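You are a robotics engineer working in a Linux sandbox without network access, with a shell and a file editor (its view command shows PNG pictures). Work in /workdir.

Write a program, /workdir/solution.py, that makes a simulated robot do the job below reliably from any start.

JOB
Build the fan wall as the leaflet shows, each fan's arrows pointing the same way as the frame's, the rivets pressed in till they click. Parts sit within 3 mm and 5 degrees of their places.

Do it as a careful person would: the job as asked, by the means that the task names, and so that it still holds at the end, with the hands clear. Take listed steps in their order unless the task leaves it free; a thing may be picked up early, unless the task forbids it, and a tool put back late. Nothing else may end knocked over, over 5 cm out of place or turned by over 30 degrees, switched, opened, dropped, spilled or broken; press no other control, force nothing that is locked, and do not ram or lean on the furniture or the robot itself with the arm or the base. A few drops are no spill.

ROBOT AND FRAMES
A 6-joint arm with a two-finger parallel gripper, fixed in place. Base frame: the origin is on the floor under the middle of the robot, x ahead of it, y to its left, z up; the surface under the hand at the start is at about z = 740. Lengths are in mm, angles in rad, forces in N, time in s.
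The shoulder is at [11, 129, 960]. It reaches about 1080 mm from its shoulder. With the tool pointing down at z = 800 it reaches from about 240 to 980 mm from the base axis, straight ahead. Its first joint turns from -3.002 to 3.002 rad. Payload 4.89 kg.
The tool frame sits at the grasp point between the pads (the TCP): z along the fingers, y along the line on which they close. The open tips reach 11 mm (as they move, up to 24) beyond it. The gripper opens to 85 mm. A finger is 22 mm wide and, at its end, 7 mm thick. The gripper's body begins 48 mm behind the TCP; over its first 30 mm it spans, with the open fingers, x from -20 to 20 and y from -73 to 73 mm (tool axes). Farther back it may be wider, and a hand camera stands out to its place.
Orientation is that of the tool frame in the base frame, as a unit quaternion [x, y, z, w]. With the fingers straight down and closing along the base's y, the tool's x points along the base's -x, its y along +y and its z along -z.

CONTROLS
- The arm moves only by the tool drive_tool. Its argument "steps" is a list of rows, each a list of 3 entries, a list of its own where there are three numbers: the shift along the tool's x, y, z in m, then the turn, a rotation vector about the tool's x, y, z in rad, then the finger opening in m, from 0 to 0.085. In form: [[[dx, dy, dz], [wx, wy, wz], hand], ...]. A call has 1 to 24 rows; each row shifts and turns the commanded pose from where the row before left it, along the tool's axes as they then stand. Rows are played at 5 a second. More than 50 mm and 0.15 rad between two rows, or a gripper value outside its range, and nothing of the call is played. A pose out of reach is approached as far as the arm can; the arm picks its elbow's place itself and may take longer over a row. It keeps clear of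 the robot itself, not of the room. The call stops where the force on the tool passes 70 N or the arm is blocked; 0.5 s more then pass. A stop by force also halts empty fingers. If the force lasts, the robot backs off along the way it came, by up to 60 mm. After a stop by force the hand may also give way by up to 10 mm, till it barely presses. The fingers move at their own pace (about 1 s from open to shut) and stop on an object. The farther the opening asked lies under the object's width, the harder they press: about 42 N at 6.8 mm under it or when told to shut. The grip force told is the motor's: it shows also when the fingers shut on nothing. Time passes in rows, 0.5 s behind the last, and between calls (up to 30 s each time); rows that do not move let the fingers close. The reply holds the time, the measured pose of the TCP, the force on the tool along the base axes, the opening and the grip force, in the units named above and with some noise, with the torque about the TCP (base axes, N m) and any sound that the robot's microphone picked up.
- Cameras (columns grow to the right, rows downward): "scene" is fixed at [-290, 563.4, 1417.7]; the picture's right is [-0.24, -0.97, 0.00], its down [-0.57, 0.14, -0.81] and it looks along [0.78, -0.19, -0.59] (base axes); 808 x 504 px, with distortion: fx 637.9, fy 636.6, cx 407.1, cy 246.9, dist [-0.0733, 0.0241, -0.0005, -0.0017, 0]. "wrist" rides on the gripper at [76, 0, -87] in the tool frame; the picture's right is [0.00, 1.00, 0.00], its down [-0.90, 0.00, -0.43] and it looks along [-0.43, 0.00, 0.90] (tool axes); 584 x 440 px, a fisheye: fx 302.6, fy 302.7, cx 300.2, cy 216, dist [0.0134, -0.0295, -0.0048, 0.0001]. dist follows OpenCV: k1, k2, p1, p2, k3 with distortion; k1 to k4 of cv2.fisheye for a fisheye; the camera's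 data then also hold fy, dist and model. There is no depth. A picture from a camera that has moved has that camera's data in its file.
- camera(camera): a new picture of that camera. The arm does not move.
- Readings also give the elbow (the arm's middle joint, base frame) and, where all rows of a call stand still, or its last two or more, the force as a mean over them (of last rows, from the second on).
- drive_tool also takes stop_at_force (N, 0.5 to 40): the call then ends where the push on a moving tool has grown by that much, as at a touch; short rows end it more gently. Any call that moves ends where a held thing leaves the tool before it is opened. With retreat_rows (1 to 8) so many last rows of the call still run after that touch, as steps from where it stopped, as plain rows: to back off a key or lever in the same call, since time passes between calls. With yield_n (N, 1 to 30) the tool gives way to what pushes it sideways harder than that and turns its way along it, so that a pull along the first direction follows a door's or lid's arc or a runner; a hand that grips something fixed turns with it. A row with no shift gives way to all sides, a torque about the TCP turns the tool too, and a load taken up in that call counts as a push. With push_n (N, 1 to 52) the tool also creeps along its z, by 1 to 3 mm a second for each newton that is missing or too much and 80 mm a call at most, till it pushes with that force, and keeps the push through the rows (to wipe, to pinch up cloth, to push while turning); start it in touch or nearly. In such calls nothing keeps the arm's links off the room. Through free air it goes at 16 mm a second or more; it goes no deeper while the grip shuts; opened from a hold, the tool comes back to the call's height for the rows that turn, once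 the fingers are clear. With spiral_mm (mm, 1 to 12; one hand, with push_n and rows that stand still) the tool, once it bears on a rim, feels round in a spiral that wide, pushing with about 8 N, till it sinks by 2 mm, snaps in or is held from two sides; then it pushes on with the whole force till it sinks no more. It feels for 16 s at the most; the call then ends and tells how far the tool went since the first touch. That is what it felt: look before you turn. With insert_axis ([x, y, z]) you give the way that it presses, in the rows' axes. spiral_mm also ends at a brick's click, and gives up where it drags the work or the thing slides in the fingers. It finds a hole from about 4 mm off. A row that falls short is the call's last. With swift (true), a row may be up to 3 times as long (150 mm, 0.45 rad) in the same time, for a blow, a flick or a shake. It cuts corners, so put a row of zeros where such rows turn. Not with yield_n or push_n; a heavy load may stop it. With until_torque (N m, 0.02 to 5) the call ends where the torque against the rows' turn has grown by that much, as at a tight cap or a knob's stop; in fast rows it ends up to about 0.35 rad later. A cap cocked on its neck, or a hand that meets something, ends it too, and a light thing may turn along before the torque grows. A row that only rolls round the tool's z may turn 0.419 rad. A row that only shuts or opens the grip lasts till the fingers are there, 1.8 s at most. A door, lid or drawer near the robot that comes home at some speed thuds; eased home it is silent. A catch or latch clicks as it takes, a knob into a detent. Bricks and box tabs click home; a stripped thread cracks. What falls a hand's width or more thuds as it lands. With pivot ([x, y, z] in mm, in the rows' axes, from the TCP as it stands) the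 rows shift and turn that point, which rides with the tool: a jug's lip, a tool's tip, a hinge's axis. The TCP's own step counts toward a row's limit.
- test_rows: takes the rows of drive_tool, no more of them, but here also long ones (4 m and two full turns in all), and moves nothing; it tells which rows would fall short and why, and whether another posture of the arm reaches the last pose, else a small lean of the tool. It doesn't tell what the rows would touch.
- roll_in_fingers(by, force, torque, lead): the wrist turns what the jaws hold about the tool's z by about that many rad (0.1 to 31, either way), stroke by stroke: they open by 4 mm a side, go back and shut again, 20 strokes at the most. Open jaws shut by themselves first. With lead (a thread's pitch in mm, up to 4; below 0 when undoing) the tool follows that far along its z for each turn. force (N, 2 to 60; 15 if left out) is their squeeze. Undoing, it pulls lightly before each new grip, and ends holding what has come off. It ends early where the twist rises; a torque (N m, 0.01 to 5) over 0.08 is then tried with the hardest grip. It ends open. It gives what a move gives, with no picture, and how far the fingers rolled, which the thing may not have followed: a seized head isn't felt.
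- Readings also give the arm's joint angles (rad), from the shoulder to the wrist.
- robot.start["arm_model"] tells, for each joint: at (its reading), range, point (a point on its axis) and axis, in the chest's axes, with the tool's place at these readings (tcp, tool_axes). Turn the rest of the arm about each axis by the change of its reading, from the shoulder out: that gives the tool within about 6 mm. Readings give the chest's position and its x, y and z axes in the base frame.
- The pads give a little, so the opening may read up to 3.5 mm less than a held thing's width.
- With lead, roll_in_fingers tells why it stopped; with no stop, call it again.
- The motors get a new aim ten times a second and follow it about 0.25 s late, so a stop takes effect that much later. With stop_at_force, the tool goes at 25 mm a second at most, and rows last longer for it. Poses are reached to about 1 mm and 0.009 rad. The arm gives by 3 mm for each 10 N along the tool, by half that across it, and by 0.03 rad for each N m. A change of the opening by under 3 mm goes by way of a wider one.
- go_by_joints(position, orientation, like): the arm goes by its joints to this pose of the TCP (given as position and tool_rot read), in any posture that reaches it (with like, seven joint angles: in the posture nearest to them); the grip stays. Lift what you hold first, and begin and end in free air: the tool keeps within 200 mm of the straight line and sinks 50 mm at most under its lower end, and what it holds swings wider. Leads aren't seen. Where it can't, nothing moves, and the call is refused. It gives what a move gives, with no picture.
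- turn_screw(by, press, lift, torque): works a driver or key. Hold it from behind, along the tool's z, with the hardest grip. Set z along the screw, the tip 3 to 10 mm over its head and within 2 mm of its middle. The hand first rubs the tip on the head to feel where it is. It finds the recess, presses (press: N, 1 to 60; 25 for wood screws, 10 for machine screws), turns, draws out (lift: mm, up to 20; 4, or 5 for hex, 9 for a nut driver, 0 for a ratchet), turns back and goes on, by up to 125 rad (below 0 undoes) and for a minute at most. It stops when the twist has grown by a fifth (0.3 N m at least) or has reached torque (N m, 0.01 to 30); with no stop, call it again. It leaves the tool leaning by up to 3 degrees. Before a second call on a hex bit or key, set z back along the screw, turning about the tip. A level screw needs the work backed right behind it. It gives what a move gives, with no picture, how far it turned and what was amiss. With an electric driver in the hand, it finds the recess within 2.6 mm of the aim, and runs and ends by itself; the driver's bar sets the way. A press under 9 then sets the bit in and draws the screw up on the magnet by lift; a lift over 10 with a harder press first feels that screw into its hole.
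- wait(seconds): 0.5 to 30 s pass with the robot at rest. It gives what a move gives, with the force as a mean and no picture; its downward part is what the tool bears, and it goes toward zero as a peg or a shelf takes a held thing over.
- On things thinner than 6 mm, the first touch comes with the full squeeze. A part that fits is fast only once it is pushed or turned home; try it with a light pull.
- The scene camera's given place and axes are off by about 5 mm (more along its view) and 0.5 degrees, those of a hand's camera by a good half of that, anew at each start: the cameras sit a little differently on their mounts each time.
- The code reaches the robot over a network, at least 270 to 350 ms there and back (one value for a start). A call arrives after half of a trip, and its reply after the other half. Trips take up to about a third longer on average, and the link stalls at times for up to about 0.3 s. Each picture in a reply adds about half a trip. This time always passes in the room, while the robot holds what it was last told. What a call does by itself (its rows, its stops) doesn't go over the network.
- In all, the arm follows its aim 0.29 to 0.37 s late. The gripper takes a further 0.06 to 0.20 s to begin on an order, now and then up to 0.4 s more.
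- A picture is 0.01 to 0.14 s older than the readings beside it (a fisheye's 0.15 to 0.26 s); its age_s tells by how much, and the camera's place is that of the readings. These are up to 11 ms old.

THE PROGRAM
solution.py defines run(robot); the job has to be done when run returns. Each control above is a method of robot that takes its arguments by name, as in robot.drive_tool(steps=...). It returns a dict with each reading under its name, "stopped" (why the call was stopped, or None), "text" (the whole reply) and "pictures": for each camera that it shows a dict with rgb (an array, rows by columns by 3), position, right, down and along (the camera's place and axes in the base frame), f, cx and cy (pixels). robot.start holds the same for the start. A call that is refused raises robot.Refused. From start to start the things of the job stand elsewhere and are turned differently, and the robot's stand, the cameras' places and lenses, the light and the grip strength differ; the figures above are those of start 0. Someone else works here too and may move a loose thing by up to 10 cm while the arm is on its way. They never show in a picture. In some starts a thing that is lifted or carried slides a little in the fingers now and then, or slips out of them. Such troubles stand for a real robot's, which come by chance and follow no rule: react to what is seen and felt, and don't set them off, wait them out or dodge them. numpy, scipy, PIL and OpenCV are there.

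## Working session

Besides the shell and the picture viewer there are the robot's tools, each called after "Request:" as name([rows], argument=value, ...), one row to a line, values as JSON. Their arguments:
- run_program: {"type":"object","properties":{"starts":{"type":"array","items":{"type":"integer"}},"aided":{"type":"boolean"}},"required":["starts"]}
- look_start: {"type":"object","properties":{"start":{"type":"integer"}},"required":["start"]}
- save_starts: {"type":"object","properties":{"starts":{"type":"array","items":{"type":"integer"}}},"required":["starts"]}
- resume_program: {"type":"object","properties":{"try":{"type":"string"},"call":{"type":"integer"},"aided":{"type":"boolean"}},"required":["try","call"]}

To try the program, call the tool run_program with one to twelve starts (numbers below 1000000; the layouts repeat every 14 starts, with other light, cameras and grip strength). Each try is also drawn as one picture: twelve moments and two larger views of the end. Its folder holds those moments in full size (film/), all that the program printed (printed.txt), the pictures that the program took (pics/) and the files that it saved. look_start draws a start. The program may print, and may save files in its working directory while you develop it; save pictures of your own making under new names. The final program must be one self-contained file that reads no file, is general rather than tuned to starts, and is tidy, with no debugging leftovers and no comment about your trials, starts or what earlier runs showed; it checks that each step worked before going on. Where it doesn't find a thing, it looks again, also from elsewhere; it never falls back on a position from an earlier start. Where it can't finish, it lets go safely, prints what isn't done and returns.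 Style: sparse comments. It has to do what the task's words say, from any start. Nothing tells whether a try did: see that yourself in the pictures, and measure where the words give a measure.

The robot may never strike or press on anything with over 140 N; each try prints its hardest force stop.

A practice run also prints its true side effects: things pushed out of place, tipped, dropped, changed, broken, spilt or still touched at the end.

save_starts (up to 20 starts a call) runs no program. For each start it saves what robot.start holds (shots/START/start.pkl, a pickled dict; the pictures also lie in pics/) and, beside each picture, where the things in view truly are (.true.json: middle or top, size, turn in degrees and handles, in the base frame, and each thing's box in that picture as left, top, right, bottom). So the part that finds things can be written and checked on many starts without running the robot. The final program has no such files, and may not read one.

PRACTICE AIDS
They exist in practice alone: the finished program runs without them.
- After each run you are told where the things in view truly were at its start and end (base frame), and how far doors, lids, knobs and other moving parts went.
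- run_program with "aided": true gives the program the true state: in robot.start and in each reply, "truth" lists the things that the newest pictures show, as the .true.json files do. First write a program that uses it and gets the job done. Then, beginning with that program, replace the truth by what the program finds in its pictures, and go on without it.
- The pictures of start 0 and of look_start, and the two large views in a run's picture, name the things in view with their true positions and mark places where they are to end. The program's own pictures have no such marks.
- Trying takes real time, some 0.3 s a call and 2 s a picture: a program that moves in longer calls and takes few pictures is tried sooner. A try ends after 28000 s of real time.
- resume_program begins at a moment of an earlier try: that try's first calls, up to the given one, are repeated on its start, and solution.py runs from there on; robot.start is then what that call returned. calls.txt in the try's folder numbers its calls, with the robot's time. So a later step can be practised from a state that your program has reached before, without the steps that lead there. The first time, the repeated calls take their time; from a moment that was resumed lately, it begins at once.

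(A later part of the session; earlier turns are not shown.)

```bash
cd /workdir; cat src/a_geometry.py src/b_shapes.py
```

```text
"""Builds the fan wall: three fans, three guards, the top rail and four rivets, in that order.

Lengths are in mm, angles in rad; a pose is a 4 x 4 matrix in the base frame.
"""
from collections import Counter, namedtuple
from copy import copy
from itertools import islice, permutations, product

import cv2
import numpy as np
from numpy import cos, pi, radians as deg, sin
from numpy.linalg import inv, norm
from scipy.ndimage import gaussian_filter
from scipy.spatial.transform import Rotation

X, Y, Z = np.eye(3)
TABLE = 740.0


# ---------------------------------------------------------------- geometry

def rot(vector):
    return cv2.Rodrigues(np.asarray(vector, float))[0]


def rotvec(R):
    return Rotation.from_matrix(R).as_rotvec()


def pose(p=(0, 0, 0), R=np.eye(3)):
    T = np.eye(4)
    T[:3, :3], T[:3, 3] = R, p
    return T


def level(p, yaw):
    return pose(p, rot(Z * yaw))


def down(yaw, lean=0.0):
    """The tool pointing down with its camera on the side away from yaw; a positive lean raises the camera."""
    return rot(Z * yaw) @ np.diag([-1.0, 1, -1]) @ rot(Y * lean)


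def apply(T, points):
    return np.asarray(points, float) @ T[:3, :3].T + T[:3, 3]


def shifted(T, by):
    return pose(T[:3, 3] + by, T[:3, :3])


def turned(T, vector, about):
    R = rot(vector)
    return pose(about + R @ (T[:3, 3] - about), R @ T[:3, :3])


def apart(A, B):
    return norm(A[:3, 3] - B[:3, 3]), norm(rotvec(A[:3, :3].T @ B[:3, :3]))


def unit(v):
    return v / (norm(v, axis=-1, keepdims=True) + 1e-9)


def bearing(v):
    return np.arctan2(v[1], v[0])


def toward(yaw):
    return np.array([cos(yaw), sin(yaw), 0])


def wrap(angle):
    return (angle + pi) % (2 * pi) - pi


def ramp(v, low, high):
    return np.clip((v - low) / (high - low), 0, 1)


def box(x, y, z, T=np.eye(4)):
    """A box as its pose and half sizes; a single number for a range means that far to both sides."""
    low, high = np.array([(-r, r) if np.isscalar(r) else r for r in (x, y, z)], float).T
    return T @ pose((low + high) / 2), (high - low) / 2


def first_hit(origin, rays, boxes):
    """The multiple of each ray at which it first enters a box."""
    first = np.full(len(rays), np.inf)
    for T, half in boxes:
        start, along = (origin - T[:3, 3]) @ T[:3, :3], rays @ T[:3, :3] + 1e-9
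        a, b = (-half - start) / along, (half - start) / along
        enter, leave = np.minimum(a, b).max(1), np.maximum(a, b).min(1)
        first = np.where((enter < leave) & (leave > 0), np.minimum(first, enter), first)
    return first


def pack(boxes):
    return np.reshape([T for T, _ in boxes], (-1, 4, 4)), np.reshape([half for _, half in boxes], (-1, 3))


def clearance(balls, packed):
    """The least gap between balls (x, y, z, radius) and boxes."""
    T, half = packed
    local = (balls[None, :, :3] - T[:, None, :3, 3]) @ T[:, :3, :3]
    return (norm(np.maximum(abs(local) - half[:, None], 0), axis=2) - balls[:, 3]).min(initial=999)


def squared(hold, planned):
    """A part's pose in the tool, after the closing pads have centred it and turned it flat."""
    face = hold[:3, :3] @ planned[1, :3]
    hold = turned(hold, np.cross(face, Y), hold[:3, 3])
    return shifted(hold, Y * (planned - hold)[1, 3])


def placed(T, balls):
    return np.c_[apply(T, balls[:, :3]), balls[:, 3]]


def lowest(T, balls):
    return (placed(T, balls) @ (0, 0, 1, -1)).min()


# ---------------------------------------------------------------- the things

# Weights of red, green and blue that are greater inside an outline than outside it.
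PALE, DARK, HOLE = (1, 0, 0), (0, -1, 0), (0, 0, -1)
BLUE, ORANGE, GOLD = (-.7, 0, .7), (.4, -.3, -.5), (.5, .8, -.5)
# A round edge shows only as part of an outline.
ROUND, SHARP, PAINTED = range(3)


def edge(a, b, face, other, colour, kind, step):
    """Rows of: point, direction, the normals of the two faces that meet there, colour, kind."""
    n = max(1, int(round(norm(b - a) / step)))
    t = np.arange(1, n + 1)[:, None] / (n + 1)
    return np.c_[a + t * (b - a), np.tile(np.r_[unit(b - a), face, other, colour, kind], (n, 1))]


def sides(corners):
    corners = np.array(corners, float)
    return zip(corners, np.roll(corners, -1, 0))


def drawn(corners, z, colour, step=3):
    """The outline of a mark on a top face; corners run anticlockwise."""
    return np.vstack([edge(np.r_[a, z], np.r_[b, z], Z, np.cross(unit(np.r_[b - a, 0]), Z), colour, PAINTED, step)
                      for a, b in sides(corners)])


def prism(corners, low, high, colour, step=5):
    rows, lines = [], list(sides(corners))
    normals = [np.cross(unit(np.r_[b - a, 0]), Z) for a, b in lines]
    for i, (a, b) in enumerate(lines):
        rows += [edge(np.r_[a, high], np.r_[b, high], Z, normals[i], colour, SHARP, step),
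                 edge(np.r_[a, low], np.r_[b, low], -Z, normals[i], colour, SHARP, step)]
        if np.cross(normals[i - 1], normals[i])[2] > 0:
            rows.append(edge(np.r_[a, low], np.r_[a, high], normals[i - 1], normals[i], colour, SHARP,
                             min(step, (high - low) / 3)))
    return np.vstack(rows)


def bevelled(half, bevel, colour):
    rows = []
    for along, first, second in permutations((X, Y, Z)):
        for a, b in product(both(first), both(second)):
            middle, reach = half * (a + b) - bevel * b, (half - bevel) * along
            rows.append(edge(middle - reach, middle + reach, a, unit(a + b), colour, ROUND, 4))
    return np.vstack(rows)


def carried(T, rows):
    vectors = (rows[:, 3:12].reshape(-1, 3) @ T[:3, :3].T).reshape(-1, 9)
    return np.c_[apply(T, rows[:, :3]), vectors, rows[:, 12:]]


def rect(x, y, at=(0, 0)):
    (x0, x1), (y0, y1) = [(-r, r) if np.isscalar(r) else r for r in (x, y)]
    return np.array([(x0, y0), (x1, y0), (x1, y1), (x0, y1)], float) + at


def circle(r, at=(0, 0), n=12):
    a = np.arange(n) * 2 * pi / n
    return r * np.c_[cos(a), sin(a)] + at


def arrow(x, tail, neck, tip, shaft, head):
    return np.array([(-shaft, tail), (shaft, tail), (shaft, neck), (head, neck), (0, tip), (-head, neck),
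                     (-shaft, neck)]) + (x, 0)


def spots(xs, ys):
    return np.array([(x, y) for x in xs for y in ys], float)


def both(*values):
    return [s * v for v in values for s in (-1, 1)]


def ring(x, y, step):
    return np.vstack([np.linspace(a, b, max(2, int(norm(b - a) / step)), endpoint=False)
                      for a, b in sides(rect(x, y))])


def finger_tip(width):
    """How far the fingers reach beyond the TCP."""
    return np.sqrt(57.14 ** 2 - (width / 2 - 4.925) ** 2) - 33.0


def hand_boxes(width):
    w, tip = width / 2, finger_tip(width)
    half = [(11.5, (w - .3, w + 13.5), (tip - 42, tip + .5)), (17, (w, w + 33), (-62, tip - 37)),
            (20, (min(w, 18) - 1, 78), (-95, tip - 52))]
    return [box(x, sorted(s * np.array(y)), z) for x, y, z in half for s in (-1, 1)] + [box(28, 42, (-95, -46))]


def hand_balls(width):
    w, tip = width / 2, finger_tip(width)
    half = [(x, w + 3.5, tip - z, 3.5) for x in (-7.5, 0, 7.5) for z in (3.5, 11, 21, 33)]
    half += [(x, w + 6.5, tip - z, 6.5) for x in both(1.5) for z in (13.5, 22, 31)]
    half += [(x, y, z, r) for x in both(7) for y, z, r in (
        (w + 9, tip - 45, 10), (w + 26, tip - 50, 11), (w / 2 + 9, -55, 14), (w / 2 + 40, -60, 15), (60, -80, 17))]
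    body = [(0, 0, -z, 46) for z in (92, 130, 165)] + [(0, 0, -z, 53) for z in (205, 245, 280)]
    body += [(83, 0, -101, 33), (55, 0, -125, 16), (-45, 0, -130, 26)]
    return np.vstack([half, np.array(half) * (1, -1, 1, 1), body])


Slot = namedtuple('Slot', 'name shape T entry tip release')


class Grip:
    """The tool's pose on a part; only an exact grip serves to fit the part."""

    def __init__(self, T, width, opening, cost=0.0, exact=False):
        self.T, self.width, self.opening, self.cost, self.exact = T, width, opening, cost, exact


class Shape:
    """Twins are turns that change nothing; alikes are turns that change little but matter."""

    def __init__(self, name, look, boxes, edges, symmetry=1, alikes=()):
        self.name, self.look, self.boxes, self.rows, self.grips = name, look, boxes, edges, []
        self.twins = [level((0, 0, 0), 2 * pi * i / symmetry) for i in range(symmetry)]
        self.alikes = alikes
        self.balls = np.vstack([self.fill(T, half) for T, half in boxes])
        self.corners = np.vstack([apply(T, half * list(product((-1, 1), repeat=3))) for T, half in boxes])

    @staticmethod
    def fill(T, half):
        r = min(half.min(), 12)
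        axes = [np.linspace(r - h, h - r, int(np.ceil((h - r) / max(r, 6))) + 1) for h in half]
        points = np.stack(np.meshgrid(*axes), -1).reshape(-1, 3)
        return np.c_[apply(T, points), np.full(len(points), r)]

    def edges(self, eye):
        return self.rows

    def take(self, tips, width, opening, cost, exact):
        """Adds a grip, with the hand either way round."""
        for twin in self.twins if len(self.twins) == 2 else self.twins[:1]:
            for roll in (0, pi):
                T = twin @ tips @ level(-finger_tip(width) * Z, roll)
                if not any(np.allclose(T, grip.T) for grip in self.grips):
                    self.grips.append(Grip(T, width, opening, cost, exact))


class Rivet(Shape):
    """Round things have outlines that depend on where they are seen from."""

    def edges(self, eye):
        front = unit(eye * (1, 1, 0))
        rows = []
        for side in both(np.cross(Z, front)):
            rows += [edge(8.5 * side - 4.5 * Z, 8.5 * side + 5.5 * Z, front, side, ORANGE, PAINTED, 2),
                     edge(2.6 * side - 21 * Z, 2.6 * side - 6 * Z, front, side, ORANGE, PAINTED, 2)]
        for r, z, n, face in ((8.3, 6.25, 24, Z), (8.3, -4.75, 24, -Z), (.6, -24.75, 8, -Z)):
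            rows += [edge(np.r_[a, z], np.r_[b, z], face, unit(np.r_[a + b, 0]), ORANGE, ROUND, 9)
                     for a, b in sides(circle(r, n=n))]
        return np.vstack(rows)


BAYS, HOLES, ROW = (-98, 0, 98), (-147, -49, 49, 147), 12
POSTS = ((-170, -138.5), (-57.5, -40.5), (40.5, 57.5), (138.5, 170))
UPRIGHT, FLIP = pose(R=rot(X * pi / 2)), pose(R=rot(X * pi))
BOARD = pose((0, -96, 1), rot(X * deg(63)))

QUARTERS = [pose(R=rot(Y * pi / 2 * i)) for i in (1, 2, 3)]

FRAME = Shape('frame', 'pale', [box(180, 55, (0, 4))] + [box(x, (-21.5, 35.5), (4, 85)) for x in POSTS], np.vstack(
    [drawn(rect(180, 55), 4, PALE, 12)] + [drawn(rect(x, (-21.5, 35.5)), 85, PALE, 5) for x in POSTS]
    + [drawn(rect(3.65, 3.65, (x, ROW)), 85, DARK) for x in HOLES]
    + [drawn(arrow(x, -51, -38.2, -25.3, 3.6, 11.1), 4, DARK, 4) for x in BAYS]))
FAN = Shape('fan', 'dark', [box(40, 19, 40)], np.vstack(
    [prism(rect(40, 19), -40, 40, DARK, 7)] + [drawn(arrow(x, -14, 0, 15.5, 4.3, 12), 40, PALE) for x in both(20.3)]
    + [carried(FLIP, drawn(rect(2.2, 8.3, (x, 0)), 40, GOLD)) for x in (-8, 0, 8)]),
    alikes=QUARTERS + [FLIP @ T for T in [np.eye(4)] + QUARTERS])
GUARD = Shape('guard', 'pale', [box(40, 2.5, 40), box(13, 2.5, (40, 57))], carried(UPRIGHT, prism(
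    [(-40, -40), (40, -40), (40, 40), (13, 40), (13, 57), (-13, 57), (-13, 40), (-40, 40)], -2.5, 2.5, PALE, 7)),
    2, QUARTERS)
GUARD.rows[GUARD.rows[:, 2] * abs(GUARD.rows[:, 4]) > 56, 12:15] = DARK  # the tab's top lies in the fingers' shadow
RAIL = Shape('top rail', 'blue', [box(170, 15, (0, 10)), box(26, 6, (27, 35)), box(26, 5, (10, 27))], np.vstack(
    [prism(rect(170, 15), 0, 10, BLUE, 8), carried(pose(31 * Z), bevelled(np.array([27, 7, 5]), 2.6, HOLE))]
    + [edge(np.array([x, -5, 10]), np.array([x, 5, 10]), Z, X * np.sign(x), HOLE, PAINTED, 2) for x in both(27)]
    + [drawn(circle(3.1, (x, 0), 8), 10, HOLE) for x in both(49, 147, 161.5)]), 2,
    [turned(np.eye(4), X * pi / 4 * i, 5 * Z) for i in range(1, 8)])
RIVET = Rivet('rivet', 'orange', [box(6, 6, (-4.75, 6.25)), box(1.8, 1.8, (-24.75, -4.75))], None, 24)
RACK = Shape('rack', 'dark', [box(46, 63, (0, 6)), box(42, 53, (6, 19))], prism(rect(46, 63), 0, 6, DARK), 2)
HOLDER = Shape('holder', 'dark', [box(88, 20, (0, 26))], prism(rect(88, 20), 0, 26, DARK), 2)
LEAFLET = Shape('leaflet', 'pale',
                [box(210, 96.5, (0, 3)), box(210, (0, 297), 2, BOARD), box(150, (-20, 90), (0, 130))],
                np.vstack([drawn(rect(210, 96.5), 2, PALE, 12),
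                           carried(BOARD, prism(rect(210, (0, 297)), -1, 1, PALE, 12))]))


class Rest:
    """Ways for a shape to rest on the table that look alike from above, by their marks (look, height, spots)."""

    def __init__(self, shape, ways, period, marks, cell=3.0, turn=deg(5), least=0.62):
        self.shape, self.ways, self.period, self.marks = shape, ways, period, marks
        self.T, self.cell, self.turn, self.least = ways[0], cell, turn, least

    def take(self, tips, yaw, leans, width, opening, cost=0.0, exact=True):
        """Adds grips with the fingertips at this point, closing across yaw; leans (degrees) point toward yaw."""
        for lean in deg(leans):
            point = np.r_[tips[:2], max(tips[2], 1.8 + 11 * abs(sin(lean)))]
            self.shape.take(inv(self.T) @ pose(point, down(yaw + pi, lean)), width, opening, cost, exact)


def tumbled(height, *turns, spins=2):
    return [level(height * Z, 2 * pi * i / spins) @ pose(R=rot(turn)) for turn in turns for i in range(spins)]


FAN_ARROWS = np.vstack([spots(both(20.3), (-10, -5, 1, 6)), spots(both(14.5, 26), [3])])
FRAME_STANDS = Rest(FRAME, tumbled(0, 0 * Z), 2 * pi, [
    ('pale', 85, spots(both(49, 146, 163), (-14, -2, 28))),
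    ('clear', 4, ring(189, 64, 45)),
    ('pale', 4, spots(both(25, 70, 125, 174), both(49))),
    ('ever pale', 4, spots(both(25, 70, 125), both(30)))], 4, deg(2), 0.55)
FAN_STANDS = Rest(FAN, tumbled(40, 0 * Z), pi, [
    ('dark', 80, np.vstack([spots((-36, 0, 36), (-14, 0, 14)), spots(both(11, 30), (-12, -6, 14))])),
    ('pale', 80, FAN_ARROWS),
    ('clear', 80, ring(46, 25, 20))], 2.5, least=0.55)
GUARD_STANDS = Rest(GUARD, [pose(46 * Z)], pi, [
    ('pale', 86, spots(both(18, 27, 37), [0])),
    ('pale', 103, spots((-10, 0, 10), [0])),
    ('ever dim', 86, np.vstack([spots(both(20, 35), both(7)), spots(both(44), (0, 0))])),
    ('ever dim', 103, spots((-8, 8), both(7)))], 1.5, deg(3))
RAIL_LIES = Rest(RAIL, [pose()], pi, [
    ('blue', 10, spots(both(65, 100, 130, 165), both(9))),
    ('clear', 10, np.vstack([spots(both(60, 110, 160), both(22)), spots(both(177), (-8, 0, 8))])),
    ('dark', 36, spots((-20, 0, 20), [0]))], 3, deg(2))
RIVET_LIES = Rest(RIVET, [pose(8.5 * Z, rot(-Y * pi / 2))], 2 * pi, [
    ('ever orange', 8.5, spots((-3, 3), (-5, 0, 5))),
    ('ever orange', 8.5, spots((11, 15, 19), [0])),
    ('ever grey', 8.5, np.vstack([spots((14, 20), both(7)), spots([-13], (-5, 0, 5)), spots([0], both(14))])),
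    ('clear', 8.5, circle(24, (9, 0), 10))], 1.5, deg(8), 0.55)
RACK_STANDS = Rest(RACK, [pose()], pi, [
    ('ever dark', 6, spots((-40, -15, 15, 40), both(22, 58))),
    ('ever dark', 6, spots(both(42), both(15, 30))),
    ('clear', 6, ring(53, 70, 25))], 3, deg(3))
HOLDER_STANDS = Rest(HOLDER, [pose()], pi, [
    ('dark', 26, spots(both(10, 45, 82), both(14))),
    ('clear', 26, ring(95, 27, 22))], 3, deg(3))
LEAFLET_STANDS = Rest(LEAFLET, tumbled(0, 0 * Z), 2 * pi, [
    ('pale', 10, spots(np.linspace(-200, 200, 11), [-91])),
    ('clear', 0, spots(np.linspace(-200, 200, 11), [-108])),
    ('pale', 80, spots(both(203, 203), [-55])),
    ('ever pale', 2, spots(both(202), (-70, -20, 30, 85))),
    ('clear', 2, spots(both(222), (-90, -60, -20, 30)))], 5, deg(2), 0.55)
FAN_FLAT = Rest(FAN, tumbled(19, X * pi / 2, -X * pi / 2, spins=4), pi / 2, [
    ('dark', 38, np.vstack([ring(37, 37, 18), circle(26, n=8)])),
    ('clear', 38, ring(47, 47, 20))], 2.5, least=0.55)
FAN_ON_SIDE = Rest(FAN, tumbled(40, Y * pi / 2, -Y * pi / 2, Y * pi), pi, [
    ('dark', 80, spots((-36, -20, 0, 20, 36), (-14, 0, 14))),
    ('clear', 80, ring(46, 25, 20))], 2.5, least=0.55)
GUARD_FLAT = Rest(GUARD, tumbled(2.5, -X * pi / 2, spins=4), pi / 2, [
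    ('ever pale', 5, ring(37.5, 37.5, 12)),
    ('clear', 5, np.vstack([spots(both(46), both(22, 36)), spots(both(22, 36), both(46))]))], 2, deg(4), 0.55)
RAIL_ON_SIDE = Rest(RAIL, [level((0, 0, 15), a) @ pose(5 * Y, rot(X * pi / 2)) for a in (0, pi)], pi, [
    ('blue', 30, spots(both(10, 65, 100, 130, 165), [0])),
    ('clear', 30, np.vstack([spots(both(60, 110, 160), both(12)), spots(both(177), [0])]))], 3, deg(1.5))
RAIL_LEANS = Rest(RAIL, [level((0, 0, 0), a) @ pose((0, 0, 17.3), rot(X * deg(107.1))) for a in (0, pi)], pi, [
    ('blue', 30, spots(both(10, 65, 100, 130, 165), [0])),
    ('clear', 30, np.vstack([spots(both(60, 110, 160), both(15)), spots(both(177), [0])]))], 3, deg(1.5))
RIVET_ON_HEAD = Rest(RIVET, [shifted(FLIP, 6.25 * Z)], 0.1, [
    ('ever orange', 12.5, circle(6, n=8)),
    ('ever orange', 26, spots([0], [0])),
    ('clear', 6, circle(15, n=10))], 1.5, 0.1)

for lean in (0, 12, 24, 36, 45):
    FAN_STANDS.take((0, 0, 46 + 12 * ramp(lean, 24, 45)), 0, both(lean), 38, 58, (lean / 15) ** 1.5)
for close, width, opening in ((Y, 38, 58), (X, 80, 85), (Z, 80, 85)):
    for angle in deg(np.arange(0, 360, 15)):
        ahead = rot(close * angle) @ np.roll(close, 1)
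        short = max(-3, abs(ahead) @ (40, 19, 40) - 42)
        FAN.take(pose(-short * ahead, np.c_[np.cross(close, ahead), close, ahead]), width, opening, width / 25, False)
for lean in (0, 10, 20, 30):
    GUARD_STANDS.take((0, 0, 88.5 + 11 * sin(deg(lean))), 0, both(lean), 5, 24, lean / 10)
for lean in (35, 45, 52):
    GUARD_FLAT.take((0, 49 - 11 * cos(deg(lean)), 0), -pi / 2, [lean], 26, 42, 8)
GUARD_FLAT.take((0, 52, 0), -pi / 2, both(0, 18), 26, 42, 5, False)
for place, yaw in (((0, 0, 0), pi / 2), ((27, 0, 0), 0), ((-27, 0, 0), 0)):
    GUARD_FLAT.take(place, yaw, both(0, 18, 36, 52), 80, 85, 3 + abs(place[0]) / 10, False)
RAIL_LIES.take((0, 0, 15), 0, both(0, 12, 24), 14, 38)
for angle in deg(np.arange(-105, 106, 15)):
    ahead = rot(X * angle) @ -Z
    RAIL.take(pose(31 * Z + 5 * ahead, np.c_[np.cross(X, ahead), X, ahead]), 54, 74, 3, False)
for lean in (30, 35, 40, 45):
    RIVET_LIES.take((12.2 - 11 * cos(deg(lean)), 0, 0), 0, [lean], 17, 32, abs(lean - 35) / 5)
for yaw in deg(np.arange(0, 360, 15)):
    RIVET_LIES.take((9 * sin(yaw) ** 2, 0, 0), yaw, (0, 20, 35, 45, 52), 17 + 14 * sin(yaw) ** 2,
                    32 + 16 * sin(yaw) ** 2, 2 + 3 * abs(sin(2 * yaw)), False)
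for yaw in deg(np.arange(0, 360, 30)):
    RIVET_ON_HEAD.take(4 * toward(yaw), yaw, (35, 45), 17, 32, 6, False)

STOPOVERS = {FAN: [FAN_STANDS.T, *FAN_ON_SIDE.ways[:4:2], *FAN_FLAT.ways[::4]], GUARD: [GUARD_FLAT.T],
             RAIL: [RAIL_LIES.T, RAIL_ON_SIDE.T], RIVET: [RIVET_LIES.T]}
RESTS = [FRAME_STANDS, LEAFLET_STANDS, RAIL_LIES, FAN_STANDS, RACK_STANDS, GUARD_STANDS, HOLDER_STANDS, RIVET_LIES,
         FAN_FLAT, FAN_ON_SIDE, GUARD_FLAT, RAIL_ON_SIDE, RAIL_LEANS, RIVET_ON_HEAD]
STOCK = {RAIL: 1, FAN: 3, RACK: 1, GUARD: 3, HOLDER: 1, RIVET: 4}
# Where to feel for an opening: along the pads, where the hold is less certain, and across them.
PECKS = [(x, 0) for x in (0, *both(1.4, 2.8, 4.2, 5.6))] + [(x, y) for x in (0, *both(2)) for y in both(1.5)]
ENTRY_FORCE = {FAN: 5, GUARD: 4, RAIL: 6, RIVET: 4}
PRESSED = TABLE + 100.7
SLOTS = ([Slot(f'fan {i + 1}', FAN, pose((x, ROW, 44)), 81, -40 * Z, 16) for i, x in enumerate(BAYS)]
         + [Slot(f'guard {i + 1}', GUARD, pose((x, -14.5, 44)), 81, -40 * Z, 13) for i, x in enumerate(BAYS)]
         + [Slot('the top rail', RAIL, pose((0, ROW, 85)), 9, 0 * Z, 14)]
         + [Slot(f'rivet {i + 1}', RIVET, pose((x, ROW, 108.7)), 11, -24.75 * Z, 9) for i, x in enumerate(HOLES)])


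def laying(shape, way, grip):
    """The pose over the table in which this grip lets a part go so that it rests in this way, if there is one."""
    poses = [way @ twin for twin in shape.twins if (way @ twin @ grip.T)[2, 2] < -0.55]
    if not poses:
        return None
    T = min(poses, key=lambda T: abs((T @ grip.T)[2, 1]))
    drop = max(0, 1.5 - lowest(T @ grip.T, hand_balls(grip.width)))
    return shifted(T, drop * Z) if drop < 4 else None


class Thing:
    """A thing is askew if it doesn't simply rest on the table."""

    def __init__(self, shape, T, askew=False):
        self.shape, self.T, self.askew = shape, T, askew
        self.slot, self.share, self.support = None, 0.0, 0

    def boxes(self, grow=0.0):
        own = self.shape.boxes + ([box(8.5, 8.5, 6.25)] if self.shape is RIVET and grow >= 0 else [])
        return [(self.T @ T, half + grow) for T, half in own]

    def moved(self, T):
        return Thing(self.shape, T, self.askew)


def boxes_of(things, grow=0.0):
    return [b for thing in things for b in thing.boxes(grow)]
```

```bash
cd /workdir; cat src/c_vision.py
```

```text
# ---------------------------------------------------------------- seeing

class Mount:
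    """The hand camera's nominal pose on the tool, and its correction as measured on the frame."""
    nominal = pose((76.35, 0, -86.8), rot(Y * deg(-25.5)) @ rot(Z * pi / 2))

    def __init__(self):
        self.fix = np.eye(4)


class View:
    def __init__(self, picture, mount=None, width=85.0):
        self.rgb = cv2.GaussianBlur(np.asarray(picture['rgb'], np.float32)[..., :3], (0, 0), 0.6)
        axes = Rotation.from_matrix(np.array([picture[k] for k in ('right', 'down', 'along')], float).T)
        self.given = pose(picture['position'], axes.as_matrix())
        self.f = np.array([picture['f'], picture.get('fy', picture['f'])])
        self.c = np.array([picture['cx'], picture['cy']])
        self.k = np.r_[picture.get('dist', []), np.zeros(5)]
        self.fisheye = picture.get('model') == 'fisheye'
        self.mount, self.hand = mount, []
        if mount:
            self.tool = self.given @ inv(mount.nominal)
            self.hand = [(self.tool @ T, half) for T, half in hand_boxes(width)]
        self.lit = cv2.erode((cv2.blur(self.rgb.max(2), (5, 5)) > 7).astype(np.uint8), np.ones((9, 9)),
                             borderValue=0).astype(np.float32)
        self.looks = self.classify()

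    @property
    def T(self):
        return self.given @ self.mount.fix if self.mount else self.given

    def classify(self):
        """How much each pixel has each look."""
        r, g, b = cv2.split(self.rgb)
        total = r + g + b + 30
        green, blue = (g - r) / total, (b - g) / total
        mat = (green > 0.13) & (blue < 0.08) & (g > 40)
        if mat.sum() < 500:
            mat = green >= np.percentile(green, 95)
        green_mat, blue_mat, light = (np.median(v[mat]) for v in (green, blue, g))
        is_blue = ramp(blue - blue_mat, 0.11, 0.19)
        is_orange = ramp(-green, 0.04, 0.11) * ramp(-blue, 0.0, 0.05)
        is_mat = ramp(green / max(green_mat, 0.1), 0.45, 0.7) * (1 - is_blue) * ramp(g / light, 0.2, 0.35)
        is_pale = ramp(r / light, 0.6, 0.9) * (1 - is_mat) * (1 - is_blue) * (1 - is_orange)
        looks = {'clear': is_mat, 'pale': is_pale, 'blue': is_blue, 'orange': is_orange, 'dim': 1 - is_pale,
                 'grey': 1 - is_orange, 'dark': np.maximum(1 - is_mat - is_pale - is_blue - is_orange, 0)}
        return {name: image.astype(np.float32) for name, image in looks.items()}

    def project(self, points):
        T, k = self.T, self.k
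        q = (points - T[:3, 3]) @ T[:3, :3]
        if self.fisheye:
            r = np.hypot(q[..., 0], q[..., 1]) + 1e-9
            angle = np.arctan2(r, q[..., 2])
            s = np.minimum(angle, 1.15) ** 2
            xy = q[..., :2] * (angle * (1 + s * (k[0] + s * (k[1] + s * (k[2] + s * k[3])))) / r)[..., None]
        else:
            x, y = (q[..., i] / np.maximum(q[..., 2], 1) for i in (0, 1))
            s = np.minimum(x * x + y * y, 1)
            gain = 1 + s * (k[0] + s * (k[1] + s * k[4]))
            xy = np.stack([x * gain + 2 * k[2] * x * y + k[3] * (s + 2 * x * x),
                           y * gain + 2 * k[3] * x * y + k[2] * (s + 2 * y * y)], -1)
        return xy * self.f + self.c

    @staticmethod
    def read(image, uv):
        return cv2.remap(image, np.clip(uv, -99, 9999).astype(np.float32), None, cv2.INTER_LINEAR)

    def shows(self, points, boxes):
        eye = self.T[:3, 3]
        inside = self.read(self.lit, self.project(points)[None])[0] > 0.99
        return inside & (first_hit(eye, points - eye, self.hand + boxes) > 1)

    def plan(self, grid, boxes, skip, backdrop=()):
        """The pixels of a level grid of points, and which of them show, other than against the backdrop."""
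        few, eye = grid[::skip, ::skip], self.T[:3, 3]
        rays = few.reshape(-1, 3) - eye
        open_ = (first_hit(eye, rays, self.hand + boxes) > 1) & np.isinf(first_hit(eye, rays, backdrop))
        open_ = open_.reshape(few.shape[:2])
        open_ = cv2.erode(open_.astype(np.uint8), np.ones((2, 2)), anchor=(0, 0))
        open_ = np.repeat(np.repeat(open_, skip, 0), skip, 1)[:grid.shape[0], :grid.shape[1]]
        uv = self.project(grid).astype(np.float32)
        return uv, open_ * (self.read(self.lit, uv) > 0.99)


class Plan:
    """Pictures laid over each other as seen from above, at any height over the table."""

    def __init__(self, views, centre, reach, cell, boxes):
        self.views, self.cell, self.boxes, self.levels = views, cell, boxes, {}
        steps = cell * np.arange(-int(reach / cell), int(reach / cell) + 1)
        self.grid = np.stack(np.meshgrid(centre[0] + steps, centre[1] + steps, TABLE), -1)[:, :, 0]

    def layer(self, look, height):
        if height not in self.levels:
            skip = max(1, len(self.grid) // 140)
            self.levels[height] = [view.plan(self.grid + height * Z, self.boxes, skip) for view in self.views]
        pixels, seen = zip(*self.levels[height])
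        seen = np.array(seen, np.float32)
        value = seen * [view.read(view.looks[look.split()[-1]], uv) for view, uv in zip(self.views, pixels)]
        count = seen.sum(0)
        ever = look == 'clear' or look.startswith('ever')
        return np.where(count > 0, value.max(0) if ever else value.sum(0) / np.maximum(count, 1), np.nan)


def match(plan, marks, cells, yaws):
    """Scores each cell and yaw by the marks; gives scores, places and yaws of those that come into question."""
    size = len(plan.grid)
    cell, yaw = np.repeat(cells, len(yaws)), np.tile(np.arange(len(yaws)), len(cells))
    score = np.ones(len(cell), np.float32)
    for look, height, points in marks:
        layer = np.nan_to_num(plan.layer(look, height), nan=0.35).astype(np.float32).ravel()
        total = np.zeros(len(cell), np.float32)
        for x, y in points / plan.cell:
            step = np.rint(x * sin(yaws) + y * cos(yaws)) * size + np.rint(x * cos(yaws) - y * sin(yaws))
            total += layer[cell + step.astype(int)[yaw]]
        total /= len(points)
        keep = total > (0.37 if points is marks[0][2] else 0.15)
        cell, yaw, score = cell[keep], yaw[keep], (score * total)[keep]
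    return score ** (1 / len(marks)), plan.grid.reshape(-1, 3)[cell], yaws[yaw]


def search(views, rest, centre, reach, others=(), count=1):
    """The best places within reach where a thing rests in this way, as (score, pose), best first."""
    span = max(norm(points, axis=1).max() for _, _, points in rest.marks)
    boxes = boxes_of(others)
    plan = Plan(views, centre, reach + span + 3 * rest.cell, rest.cell, boxes)
    mat = np.nan_to_num(plan.layer('clear', min(rest.T[2, 3], rest.marks[0][1]))) > 0.6
    near_mat = cv2.distanceTransform((~mat).astype(np.uint8), cv2.DIST_L2, 3) * rest.cell < max(span, 110)
    cells = np.flatnonzero((~mat | (rest is GUARD_FLAT)) & near_mat & (norm((plan.grid - centre)[..., :2], axis=2) < reach))
    scores, places, yaws = match(plan, rest.marks, cells, np.arange(0, rest.period, rest.turn))
    found = []
    while len(scores) and len(found) < count and scores.max() > rest.least - 0.1:
        best = scores.argmax()
        place, yaw = places[best], yaws[best]
        keep = norm(places - place, axis=1) > 0.8 * min(span, 50)
        scores, places, yaws = scores[keep], places[keep], yaws[keep]
        fine = Plan(views, place, span + 4 * rest.cell, rest.cell / 2, boxes)
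        cells = np.flatnonzero(norm(fine.grid - place, axis=2) < 2.5 * rest.cell)
        s, p, a = match(fine, rest.marks, cells, yaw + rest.turn * np.linspace(-1.5, 1.5, 13))
        if len(s) and s.max() > rest.least:
            top = s > s.max() - 0.015
            found.append((s.max(), level(p[top].mean(0), a[top].mean())))
    return sorted(found, key=lambda f: -f[0])


def against_mat(views, centre, reach):
    """For each picture, the pixels that have the mat behind them."""
    plan = Plan(views, centre, reach, 8, [])
    _, labels, sizes, _ = cv2.connectedComponentsWithStats((plan.layer('clear', 0) > 0.8).astype(np.uint8), None, 4)
    mat = plan.grid[labels == 1 + sizes[1:, 4].argmax()] if len(sizes) > 1 else plan.grid.reshape(-1, 3)
    rim = np.vstack([np.linspace(a, b, 12) for a, b in sides(mat[cv2.convexHull(
        mat[:, :2].astype(np.float32), returnPoints=False)[:, 0]])])
    return [cv2.fillPoly(np.zeros_like(view.lit), [view.project(rim).astype(np.int32)], 1) for view in views]


def colour_volume(views, look, centre, reach, cell, others):
    """How well the pictures agree on this look at each point over the table, indexed by y, x and z."""
    plan = Plan(views, centre, reach, cell, boxes_of(t for t in others if t.shape.look != look))
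    alike = boxes_of([t for t in others if t.shape.look == look], 2)
    images = [cv2.merge([cv2.morphologyEx(view.looks[look], cv2.MORPH_CLOSE, np.ones((7, 7))), mask])
              for view, mask in zip(views, against_mat(views, centre, reach + 300))]
    layers, skip = [], max(2, len(plan.grid) // 50)
    for height in np.arange(0, 160, cell):
        pixels, seen = zip(*[view.plan(plan.grid + height * Z, plan.boxes, skip, alike) for view in views])
        value, plain = np.moveaxis([View.read(image, uv) for image, uv in zip(images, pixels)], -1, 0)
        seen = np.array(seen) * np.maximum(plain, 1 - value)
        mean = ((value * seen).sum(0) + 0.1) / (seen.sum(0) + 0.5)
        layers.append(mean * (1 - 0.5 * ((1 - value) * seen).max(0)))
    return np.stack(layers, -1).astype(np.float32), plan.grid[0, 0]


def jolt(random, shape, step, count):
    """Random turns, about its own axes, and shifts that move a shape's outline by about this step."""
    half = shape.boxes[0][1]
    turn = random.normal(size=(count, 3)) * step / (norm(half) - half + 8) / 1.5
    return Rotation.from_rotvec(turn).as_matrix(), random.normal(size=(count, 3)) * step * 0.6


def search_freely(views, shape, centre, reach, others):
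    """Poses of any height and slant in which the shape fills one of the blobs of its colour."""
    random = np.random.default_rng(len(views))
    body, half = shape.boxes[0]
    cell = max(2.5 if shape is RIVET else 3.5, reach / 130)
    volume, corner = colour_volume(views, shape.look, centre, reach, cell, others)
    own = shape.boxes[:1] if shape is RAIL else shape.boxes
    inside = np.vstack([apply(T, random.uniform(-h, h, (90 if T is body else 14, 3))) for T, h in own])
    shell = apply(body, random.uniform(-half - 12, half + 12, (600, 3)))
    shell = shell[[clearance(np.r_[p, 0][None], pack(own)) > 4 for p in shell]][:110]

    def mean_at(points, R, p):
        x, y, z = np.moveaxis(np.rint((points @ R.transpose(0, 2, 1) + (p - corner)[:, None]) / cell), -1, 0)
        return volume.ravel()[np.ravel_multi_index(np.array([y, x, z], int), volume.shape, mode='clip')].mean(1)

    def anneal(place, count=1000):
        p, R = np.tile(place, (count, 1)), Rotation.from_quat(random.normal(size=(count, 4))).as_matrix()
        score = np.full(count, -9.0)
        for i, step in enumerate(np.geomspace(min(12, norm(half) / 2), 0.7, 140)):
            turn, shift = jolt(random, shape, step, len(p))
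            Q, q = R @ turn, p + shift
            q[:, 2] += np.maximum(0, TABLE - q[:, 2] - (Q[:, 2] @ shape.corners.T).min(1))
            new = mean_at(inside, Q, q) - 0.6 * mean_at(shell, Q, q)
            better = new > score
            score[better], R[better], p[better] = new[better], Q[better], q[better]
            if i % 20 == 19:
                keep = np.argsort(-score)[:max(120, len(score) // 2)]
                score, R, p = score[keep], R[keep], p[keep]
        return [pose(*best) for best in zip(p, R)]

    size, thin = np.cbrt(half.prod()) / cell, (half.min() + 3) / cell
    blobs = gaussian_filter(volume, 0.4 * thin) - gaussian_filter(volume, 1.3 * thin)
    blobs = gaussian_filter(np.maximum(blobs, 0) * volume, 0.6 * size)
    span, found = int(2 * size + 2), []
    for _ in range(10):
        y, x, z = np.unravel_index(blobs.argmax(), blobs.shape)
        blobs[tuple(slice(max(0, i - span), i + span + 1) for i in (y, x, z))] = -9
        room = len(found) + 3
        for T in anneal(corner + cell * np.array([x, y, z])):
            corners = apply(T, shape.corners)[:, None]
            new = all(norm(corners - apply(F, shape.corners), axis=2).min(1).max() > 8 for F in found)
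            if len(found) < room and new and is_borne(Thing(shape, T), others, 7):
                found.append(T)
    return found


def find_edges(view, thing, boxes, window):
    """Model points that the picture should show, and for each the nearest fitting edge across the outline."""
    T, eye = thing.T, view.T[:3, 3]
    rows = thing.shape.edges(apply(inv(T), eye))
    points = apply(T, rows[:, :3])
    along, face, other = (rows[:, i:i + 3] @ T[:3, :3].T for i in (3, 6, 9))
    sight = unit(eye - points)
    a, b, painted = (face * sight).sum(1), (other * sight).sum(1), rows[:, 15] == PAINTED
    crease = (a > 0.04) & (b > 0.04) & ~painted
    upper = np.round(face[:, 2] - other[:, 2]) * (rows[:, 15] == SHARP)
    use = ((a > 0.04) | ((b > 0.04) & ~painted)) & ~(crease & (upper == 0)) & (abs((along * sight).sum(1)) < 0.95)
    use &= view.shows(points + sight, boxes + thing.boxes(-0.4))
    colour = np.where(crease[:, None], upper[:, None] / 3, rows[:, 12:15])[use]
    inward = np.where((a > 0.04)[:, None], -other, -face)[use]
    points, along = points[use], along[use]
    if not len(points):
        return points, np.zeros((0, 2)), np.zeros((0, 2)), np.zeros(0), np.zeros(0)
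    uv = view.project(points)
    tangent = unit(view.project(points + 0.2 * along) - uv)
    across = tangent[:, ::-1] * (-1, 1)
    across *= np.sign(((view.project(points + 0.2 * inward) - uv) * across).sum(1, keepdims=True) + 1e-9)
    offsets = np.arange(-window - 1, window + 1.1, 0.5)
    line = uv[:, None] + offsets[:, None] * across[:, None]
    profile = sum(view.read(view.rgb, line + s * tangent[:, None]) for s in (-0.7, 0, 0.7)) / 3
    profile = (profile * colour[:, None]).sum(2)
    slope, offsets = (profile[:, 3:] - profile[:, :-3]) / 1.5, (offsets[3:] + offsets[:-3]) / 2
    left, mid, right = slope[:, :-2], slope[:, 1:-1], slope[:, 2:]
    peaks = np.where((mid >= left) & (mid > right) & (mid > 3), mid, 0)
    k = (np.sqrt(peaks) * np.exp(-(offsets[1:-1] / window) ** 2)).argmax(1)
    i = np.arange(len(k))
    left, mid, right, strength = left[i, k], mid[i, k], right[i, k], peaks[i, k]
    offset = offsets[k + 1] + 0.25 * np.clip((left - right) / (left - 2 * mid + right - 1e-6), -1, 1)
    return points, uv + offset[:, None] * across, across, ramp(strength, 2.9, 12), ~crease[use] * 1.0


def fit(views, thing, spread, others=(), axes=np.eye(3), windows=(5, 3, 2, 2), mount=None):
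    """Moves a thing (and, if given, the camera's mount) till its edges lie on those in the pictures.

    spread tells how far it may be off along and about the axes. Gives the share of its outline that fits,
    of which each point counts as far as it tells about the thing's place.
    """
    boxes = boxes_of(others, 1.5)
    weight = 1 / np.r_[spread, 0.25, [4] * 3 + [0.008] * 3 if mount else []] ** 2
    moved, thing.share, thing.support = np.zeros(len(weight)), 0.0, 0
    for window in windows:
        found = [(view, *find_edges(view, thing, boxes, window)) for view in views]
        found = [(view, apply(inv(thing.T), points), *rest) for view, points, *rest in found if len(points)]
        if sum(len(f[1]) for f in found) < 12:
            return 0.0
        for scale in (window / 2, window / 3, window / 4):
            H, g, fits, tells = np.diag(weight), -weight * moved, [], []
            for view, local, seen, across, trust, glows in found:
                points, camera = apply(thing.T, local), view.T
                uv = view.project(points)
                miss = ((seen - uv) * across).sum(1) + moved[6] * glows
                slope = np.stack([((view.project(points + 0.1 * e) - uv) * across).sum(1) for e in np.eye(3)], 1) * 10
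                J = np.c_[slope @ axes, np.cross(points - thing.T[:3, 3], slope) @ axes, -glows]
                if mount:
                    J = np.c_[J, -slope @ camera[:3, :3], -np.cross(points - camera[:3, 3], slope) @ camera[:3, :3]]
                w = trust / (1 + (miss / scale) ** 2) ** 2 / 0.5 ** 2
                H, g = H + (J.T * w) @ J, g + (J.T * w) @ miss
                fits.append((abs(miss) < 0.9) & (trust > 0))
                tells.append(np.minimum(1, norm(J[:, :3] / weight[:3], axis=1) / max(spread[:3])))
            step = np.linalg.solve(H, g)
            moved += step
            thing.T = shifted(turned(thing.T, axes @ step[3:6], thing.T[:3, 3]), axes @ step[:3])
            if mount:
                mount.fix = mount.fix @ pose(step[7:10], rot(step[10:]))
    fits, tells = np.concatenate(fits), np.concatenate(tells)
    thing.share, thing.support = fits @ tells / tells.sum(), (2 * fits - 1) @ tells
    return thing.share


ON_TABLE = (8, 8, 0.05, 0.0005, 0.0005, 0.1)
ASKEW = (5, 5, 5, 0.1, 0.1, 0.1)
NEARLY_THERE = (1.5, 1.5, 0.2, 0.006, 0.006, 0.03)


def overlaps(thing, others, depth=2.5):
    balls = placed(thing.T, thing.shape.balls)
    others = [t for t in others if not (thing.shape is GUARD and t.shape is RACK)]
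    return clearance(balls, pack(boxes_of(others, -0.5))) < -min(depth, 0.32 * depth * balls[:, 3].max())


def is_borne(thing, others, slack):
    """Whether a thing touches the table or another thing, without being in one."""
    gap = min(apply(thing.T, thing.shape.corners)[:, 2].min() - TABLE,
              clearance(placed(thing.T, thing.shape.balls), pack(boxes_of(others))) - 2)
    return gap < slack and not overlaps(thing, others, slack)


def ranked(things):
    return sorted(things, key=lambda t: (t.share < 0.5, -t.support if t.share >= 0.5 else -t.share))


def find(views, rests, centre, reach, others=(), count=1, windows=(4, 3, 2, 2)):
    """Things that rest in one of these ways and whose outlines fit the pictures, best first."""
    fitted = []
    for rest in rests:
        for _, place in search(views, rest, centre, reach, others, count + 3):
            for way in rest.ways:
                thing = Thing(rest.shape, place @ way)
                if not overlaps(thing, others):
                    fit(views, thing, ON_TABLE, others, windows=windows)
                    fitted.append(thing)
    found = []
    for thing in ranked(fitted):
        if len(found) < count and not overlaps(thing, found):
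            found.append(thing)
    return found


def find_askew(views, shape, centre, reach, others):
    """The best fitting thing of this shape, though it lie on or lean against something else."""
    def best_of(poses, count):
        things = [Thing(shape, T, True) for T in poses]
        for thing in things:
            fit(views, thing, ASKEW, others, windows=(7, 5, 3, 2))
        return ranked([t for t in things if is_borne(t, others, 5)])[:count]

    found = best_of(search_freely(views, shape, centre, reach, others), 4)
    found = best_of([t.T @ alike for t in found for alike in (np.eye(4), *shape.alikes)], 2)
    random = np.random.default_rng(0)
    for step in (9, 6, 3) if found and found[0].share > 0.4 else ():
        found = ranked(found + best_of([found[0].T @ pose(p, R) for R, p in zip(*jolt(random, shape, step, 10))], 1))
    return [laid_down(views, thing, others) for thing in found[:1]]


def laid_down(views, thing, others):
    """The thing as resting on the table, if that fits the pictures about as well."""
    ways = [way @ twin for rest in RESTS if rest.shape is thing.shape for way in rest.ways
            for twin in thing.shape.twins]
    way = max(ways, key=lambda T: T[2, :3] @ thing.T[2, :3])
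    if norm(way[2, :3] - thing.T[2, :3]) > 0.2 or abs(TABLE + way[2, 3] - thing.T[2, 3]) > 4:
        return thing
    flat = turned(thing.T, np.cross(thing.T[:3, :3] @ way[2, :3], Z), thing.T[:3, 3])
    flat = Thing(thing.shape, shifted(flat, Z * (TABLE + way[2, 3] - flat[2, 3])))
    fit(views, flat, ON_TABLE, others)
    return flat if flat.support > 0.85 * thing.support else thing
```

```bash
cd /workdir; cat src/d_arm.py src/f_dbg.py; cat dev/build.py dev/ed.py dev/f.sh
```

```text
# ---------------------------------------------------------------- moving

class Upset(Exception):
    """A step went wrong in a way that calls for a new look."""


class Stuck(Upset):
    """A step can't be done the way things lie."""


class Arm:
    def __init__(self, robot):
        self.robot, self.bias, self.snapped = robot, np.zeros(3), False
        self.base = np.add(robot.start['chest position'], robot.start['arm_model']['point'][0])
        self.read(robot.start)
        self.aim, self.opening, self.trouble = self.T, 85.0, None

    def read(self, reply):
        self.T = pose(reply['position'] + self.bias, Rotation.from_quat(reply['tool_rot']).as_matrix())
        self.width, self.stopped = reply['width'], reply['stopped']
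        self.force, self.torque = np.array(reply['ft_force']), np.array(reply['torque'])
        self.snapped |= any(line.startswith('heard') and ('snap' in line or 'click' in line)
                            for line in reply['text'].splitlines())
        note(reply)  #dbg

    def posture(self, T):
        """The first and last joint angles, how far the arm is stretched, and balls round its links."""
        z = T[:3, 2]
        wrist = T[:3, 3] - 242.1 * z - self.base
        first = bearing(wrist) - np.arcsin(134 / max(norm(wrist[:2]), 135))
        out, side = toward(first), toward(first + pi / 2)
        link = unit(np.cross(z, side))
        joint = wrist - 100 * link
        stretch = np.hypot(joint @ out, joint[2])
        last = np.arctan2(np.cross(-link, T[:3, 0]) @ z, -link @ T[:3, 0])
        if stretch > 813 or abs(last) > 2.98 or joint @ out < 220:
            return None
        rise = np.arctan2(joint[2], joint @ out) + np.arccos((425 ** 2 + stretch ** 2 - 392 ** 2) / (850 * stretch))
        elbow = 425 * (cos(rise) * out + sin(rise) * Z)
        points = np.vstack([np.linspace(elbow, joint - 127 * side, 7), np.linspace(wrist, joint - 45 * link, 3),
                            np.linspace(joint, joint - 160 * side, 4), elbow + 70 * side, elbow + 140 * side])
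        return first, last, stretch, np.c_[points + self.base, np.full(len(points), 54)]

    def within_reach(self, T, radius=np.inf):
        inward = unit((self.base - T[:3, 3]) * (1, 1, 0))
        T = shifted(T, inward * max(0, norm((T[:3, 3] - self.base)[:2]) - radius))
        for step in both(*range(0, 400, 4)):
            posture = self.posture(shifted(T, step * inward))
            if posture and posture[2] < 810:
                return shifted(T, step * inward)
        return T

    def split(self, T):
        """An orientation as its lean from the vertical and its yaw, wound as the last joint has it."""
        axis = np.cross(-Z, T[:3, 2])
        lean = unit(axis) * np.arctan2(norm(axis), -T[2, 2])
        yaw, out = bearing(rot(-lean) @ -T[:3, 0]), bearing(T[:3, 3] - self.base)
        posture = self.posture(T)
        near = posture[0] - posture[1] if posture else out - 0.2
        return np.r_[lean, near + wrap(yaw - near)]

    def line(self, A, B, step=42.0):
        a, b = self.split(A), self.split(B)
        if apart(A, B)[1] < 0.1 and abs(b[3] - a[3]) > pi and not (self.posture(A) and self.posture(B)):
            b[3] = a[3] + wrap(b[3] - a[3])
        turn = norm((b - a)[:3]) + abs(b[3] - a[3])
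        n = max(1, int(np.ceil(max(apart(A, B)[0] / step, turn * 310 / step))))
        mix = np.linspace(np.r_[A[:3, 3], a], np.r_[B[:3, 3], b], n + 1)[1:]
        return [pose(m[:3], rot(m[3:6]) @ down(m[6])) for m in mix]

    def play(self, path, **options):
        """Drives through the poses; tells whether the last was reached."""
        for i in range(0, len(path), 24):
            rows, last, before = [], self.aim, self.T
            for T in path[i:i + 24]:
                step = inv(last) @ T
                shift, turn = np.round(step[:3, 3] / 1000, 4), np.round(rotvec(step[:3, :3]), 4)
                rows.append([shift.tolist(), turn.tolist(), self.opening / 1000])
                last = last @ pose(1000 * shift, rot(turn))
            try:
                self.read(self.robot.drive_tool(steps=rows, **options))
            except self.robot.Refused as refusal:
                raise Upset(f'a move was refused: {refusal}')
            if len(rows) > 1 or norm(rows[0][0]) > 0: log('   ', len(rows), options or '', 'at', self.T[:3, 3], 'err', self.T[:3, 3] - last[:3, 3], 1000 * rotvec(self.T[:3, :3] @ last[:3, :3].T), 'F', self.force, 'M', 100 * self.torque, 'w', self.width)  #dbg
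            if self.stopped and 'stop_at_force' in options and 'as much as was asked' in self.stopped:
                way = unit(last[:3, 3] - self.aim[:3, 3])
                self.aim = shifted(self.aim, way * ((self.T - before)[:3, 3] @ way))
                return False
            if self.stopped or apart(self.T, last)[0] > 25:
                self.aim, passed = self.T, np.argmin([sum(apart(T, self.T) * np.array([1, 300])) for T in path])
                self.trouble = path[max(0, passed - 3)][:3, 3]
                raise Upset(self.stopped or 'the arm fell short')
            self.aim = last
            if len(rows) > 8 and not options:
                error = self.T[:3, 3] - last[:3, 3], rotvec(self.T[:3, :3] @ last[:3, :3].T)
                self.aim = shifted(turned(last, 0.2 * error[1], last[:3, 3]), 0.2 * error[0])
        return True

    def go(self, *poses, step=42.0):
        path = []
        for T in poses:
            last = path[-1] if path else self.aim
            if max(apart(last, T)) > 1e-3:
                path += self.line(last, T, step) + [T]
        self.play(path)

    def feel(self, by, force, step=4.0):
        """A straight move that ends at a touch; tells whether it went all the way."""
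        n = int(np.ceil(norm(by) / step))
        return self.play([shifted(self.aim, by * (i + 1) / n) for i in range(n)], stop_at_force=force)

    def sink(self, height, force, step=4.0):
        """Lowers the tool to this height, past touches that give way; tells whether it got there."""
        for _ in range(4):
            before = self.T[2, 3]
            if before < height + 0.5 or self.feel(Z * (height - before), force, step):
                return True
            if before - self.T[2, 3] < 0.8:
                break
        return False

    def settle(self, T, point=(0, 0, 0), within=0.55):
        """Goes to the pose and takes out the arm's own error, at a point that rides with the tool."""
        self.go(shifted(T, self.aim[:3, 3] - self.T[:3, 3]) if apart(self.T, T)[0] < 25 else T)
        for gain in (0.8, 0.6, 0.5, 0.4, 0.4):
            miss = apply(T, point) - apply(self.T, point)
            if norm(miss * (1, 1, 0.6)) < within:
                break
            self.play([shifted(self.aim, gain * miss)])

    def fingers(self, opening):
        self.opening = float(opening)
        self.play([self.aim])
        self.play([self.aim])




DBG = dict(truth=[], call=0, file=None)  #dbg
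def log(*a):  #dbg
    DBG['file'] = DBG['file'] or open('log.txt', 'w')  #dbg
    print(*[np.round(x, 1).tolist() if isinstance(x, np.ndarray) else x for x in a], file=DBG['file'], flush=True)  #dbg
def note(reply):  #dbg
    extra = [l for l in reply['text'].split('\n') if l.split(':')[0] not in ('time_s', 'mean force', 'position', 'tool_rot', 'ft_force', 'torque', 'width', 'grip_force', 'joint angles', 'elbow', 'chest position', 'chest axes', "joints allow a turn about the tool's z of") and 'as was asked' not in l]  #dbg
    DBG['time'] = reply['time_s']  #dbg
    if extra and reply['time_s'] > 0: log('   >>', str(extra)[:400])  #dbg
def seen(bench, view):  #dbg
    import pickle  #dbg
    log('  look', bench.pictures, 't', DBG['time'], 'w', bench.arm.width); DBG['bias'] = bench.arm.bias  #dbg
    with open('looks.pkl', 'ab') as f: pickle.dump(dict(n=bench.pictures, fix=bench.mount.fix, w=bench.arm.width, held=bench.held and bench.things.index(bench.held), truth=DBG['truth'], things=[(t.shape.name, t.T, t.slot and t.slot.name, t.askew) for t in bench.things]), f)  #dbg
def tell(t):  #dbg
    names = {'frame': 'fan frame', 'fan': 'bay fan', 'guard': 'finger guard', 'top rail': 'top rail', 'rivet': 'push rivet', 'rack': 'guard rack', 'holder': 'rivet holder', 'leaflet': 'leaflet'}  #dbg
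    p = apply(t.T, (0, 0, {'rivet': -9.25, 'guard': 8.5, 'top rail': 18, 'frame': 47, 'rack': 9.5, 'holder': 13}.get(t.shape.name, 0)))  #dbg
    s = '%s(%s%.0f) q%.2f %s' % (t.shape.name, 'askew ' * t.askew, np.degrees(np.arccos(np.clip(t.T[2, 2], -1, 1))), t.share, np.round(p, 1).tolist())  #dbg
    c = [u for u in DBG['truth'] if u['name'] == names[t.shape.name]]  #dbg
    if c:  #dbg
        u = min(c, key=lambda u: norm(p - u['centre']))  #dbg
        s += ' truth%s tilt %s' % (np.round(u['centre'] - p + DBG['bias'], 1).tolist(), u['tilt'])  #dbg
    return s  #dbg
_run = run  #dbg
def run(robot):  #dbg
    class Tap:  #dbg
        def __getattr__(self, name): return getattr(robot, name)  #dbg
        def camera(self, **k):  #dbg
            r = robot.camera(**k); DBG['truth'] = r.get('truth', []); return r  #dbg
    _run(Tap())  #dbg
import sys,glob
s=''.join(open(f).read() for f in sorted(glob.glob('/workdir/src/[a-f]_*.py')))
if 'final' in sys.argv: s='\n'.join(l for l in s.split('\n') if not l.endswith('#dbg')).rstrip()+'\n'
compile(s,'solution.py','exec'); open('/workdir/solution.py','w').write(s); print(s.count('\n'),'lines')
A,B,C,D,E,F=['/workdir/src/'+n for n in ('a_geometry.py','b_shapes.py','c_vision.py','d_arm.py','e_job.py','f_dbg.py')]
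def sub(path, old, new):
    s=open(path).read()
    assert s.count(old)==1, (path, s.count(old), old[:70])
    open(path,'w').write(s.replace(old,new))
def span(path, first, nxt, new):
    s=open(path).read()
    assert s.count(first)==1, (path, s.count(first), first)
    i=s.index(first); j=s.index(nxt,i+1) if nxt else len(s)
    open(path,'w').write(s[:i]+new+s[j:])
#!/bin/bash
# usage: f.sh RUN FROM TO
sed -n "/^== $2/,/^== ${3:-zzz}/p" runs/$1/log.txt | grep -E "==|!!|plan|askew|hold |entry|seated|offset|press|>>|stock|holes${4:+|$4}" | uniq | sed -e 's/the commanded pose is now the measured one//' | cut -c1-175
```

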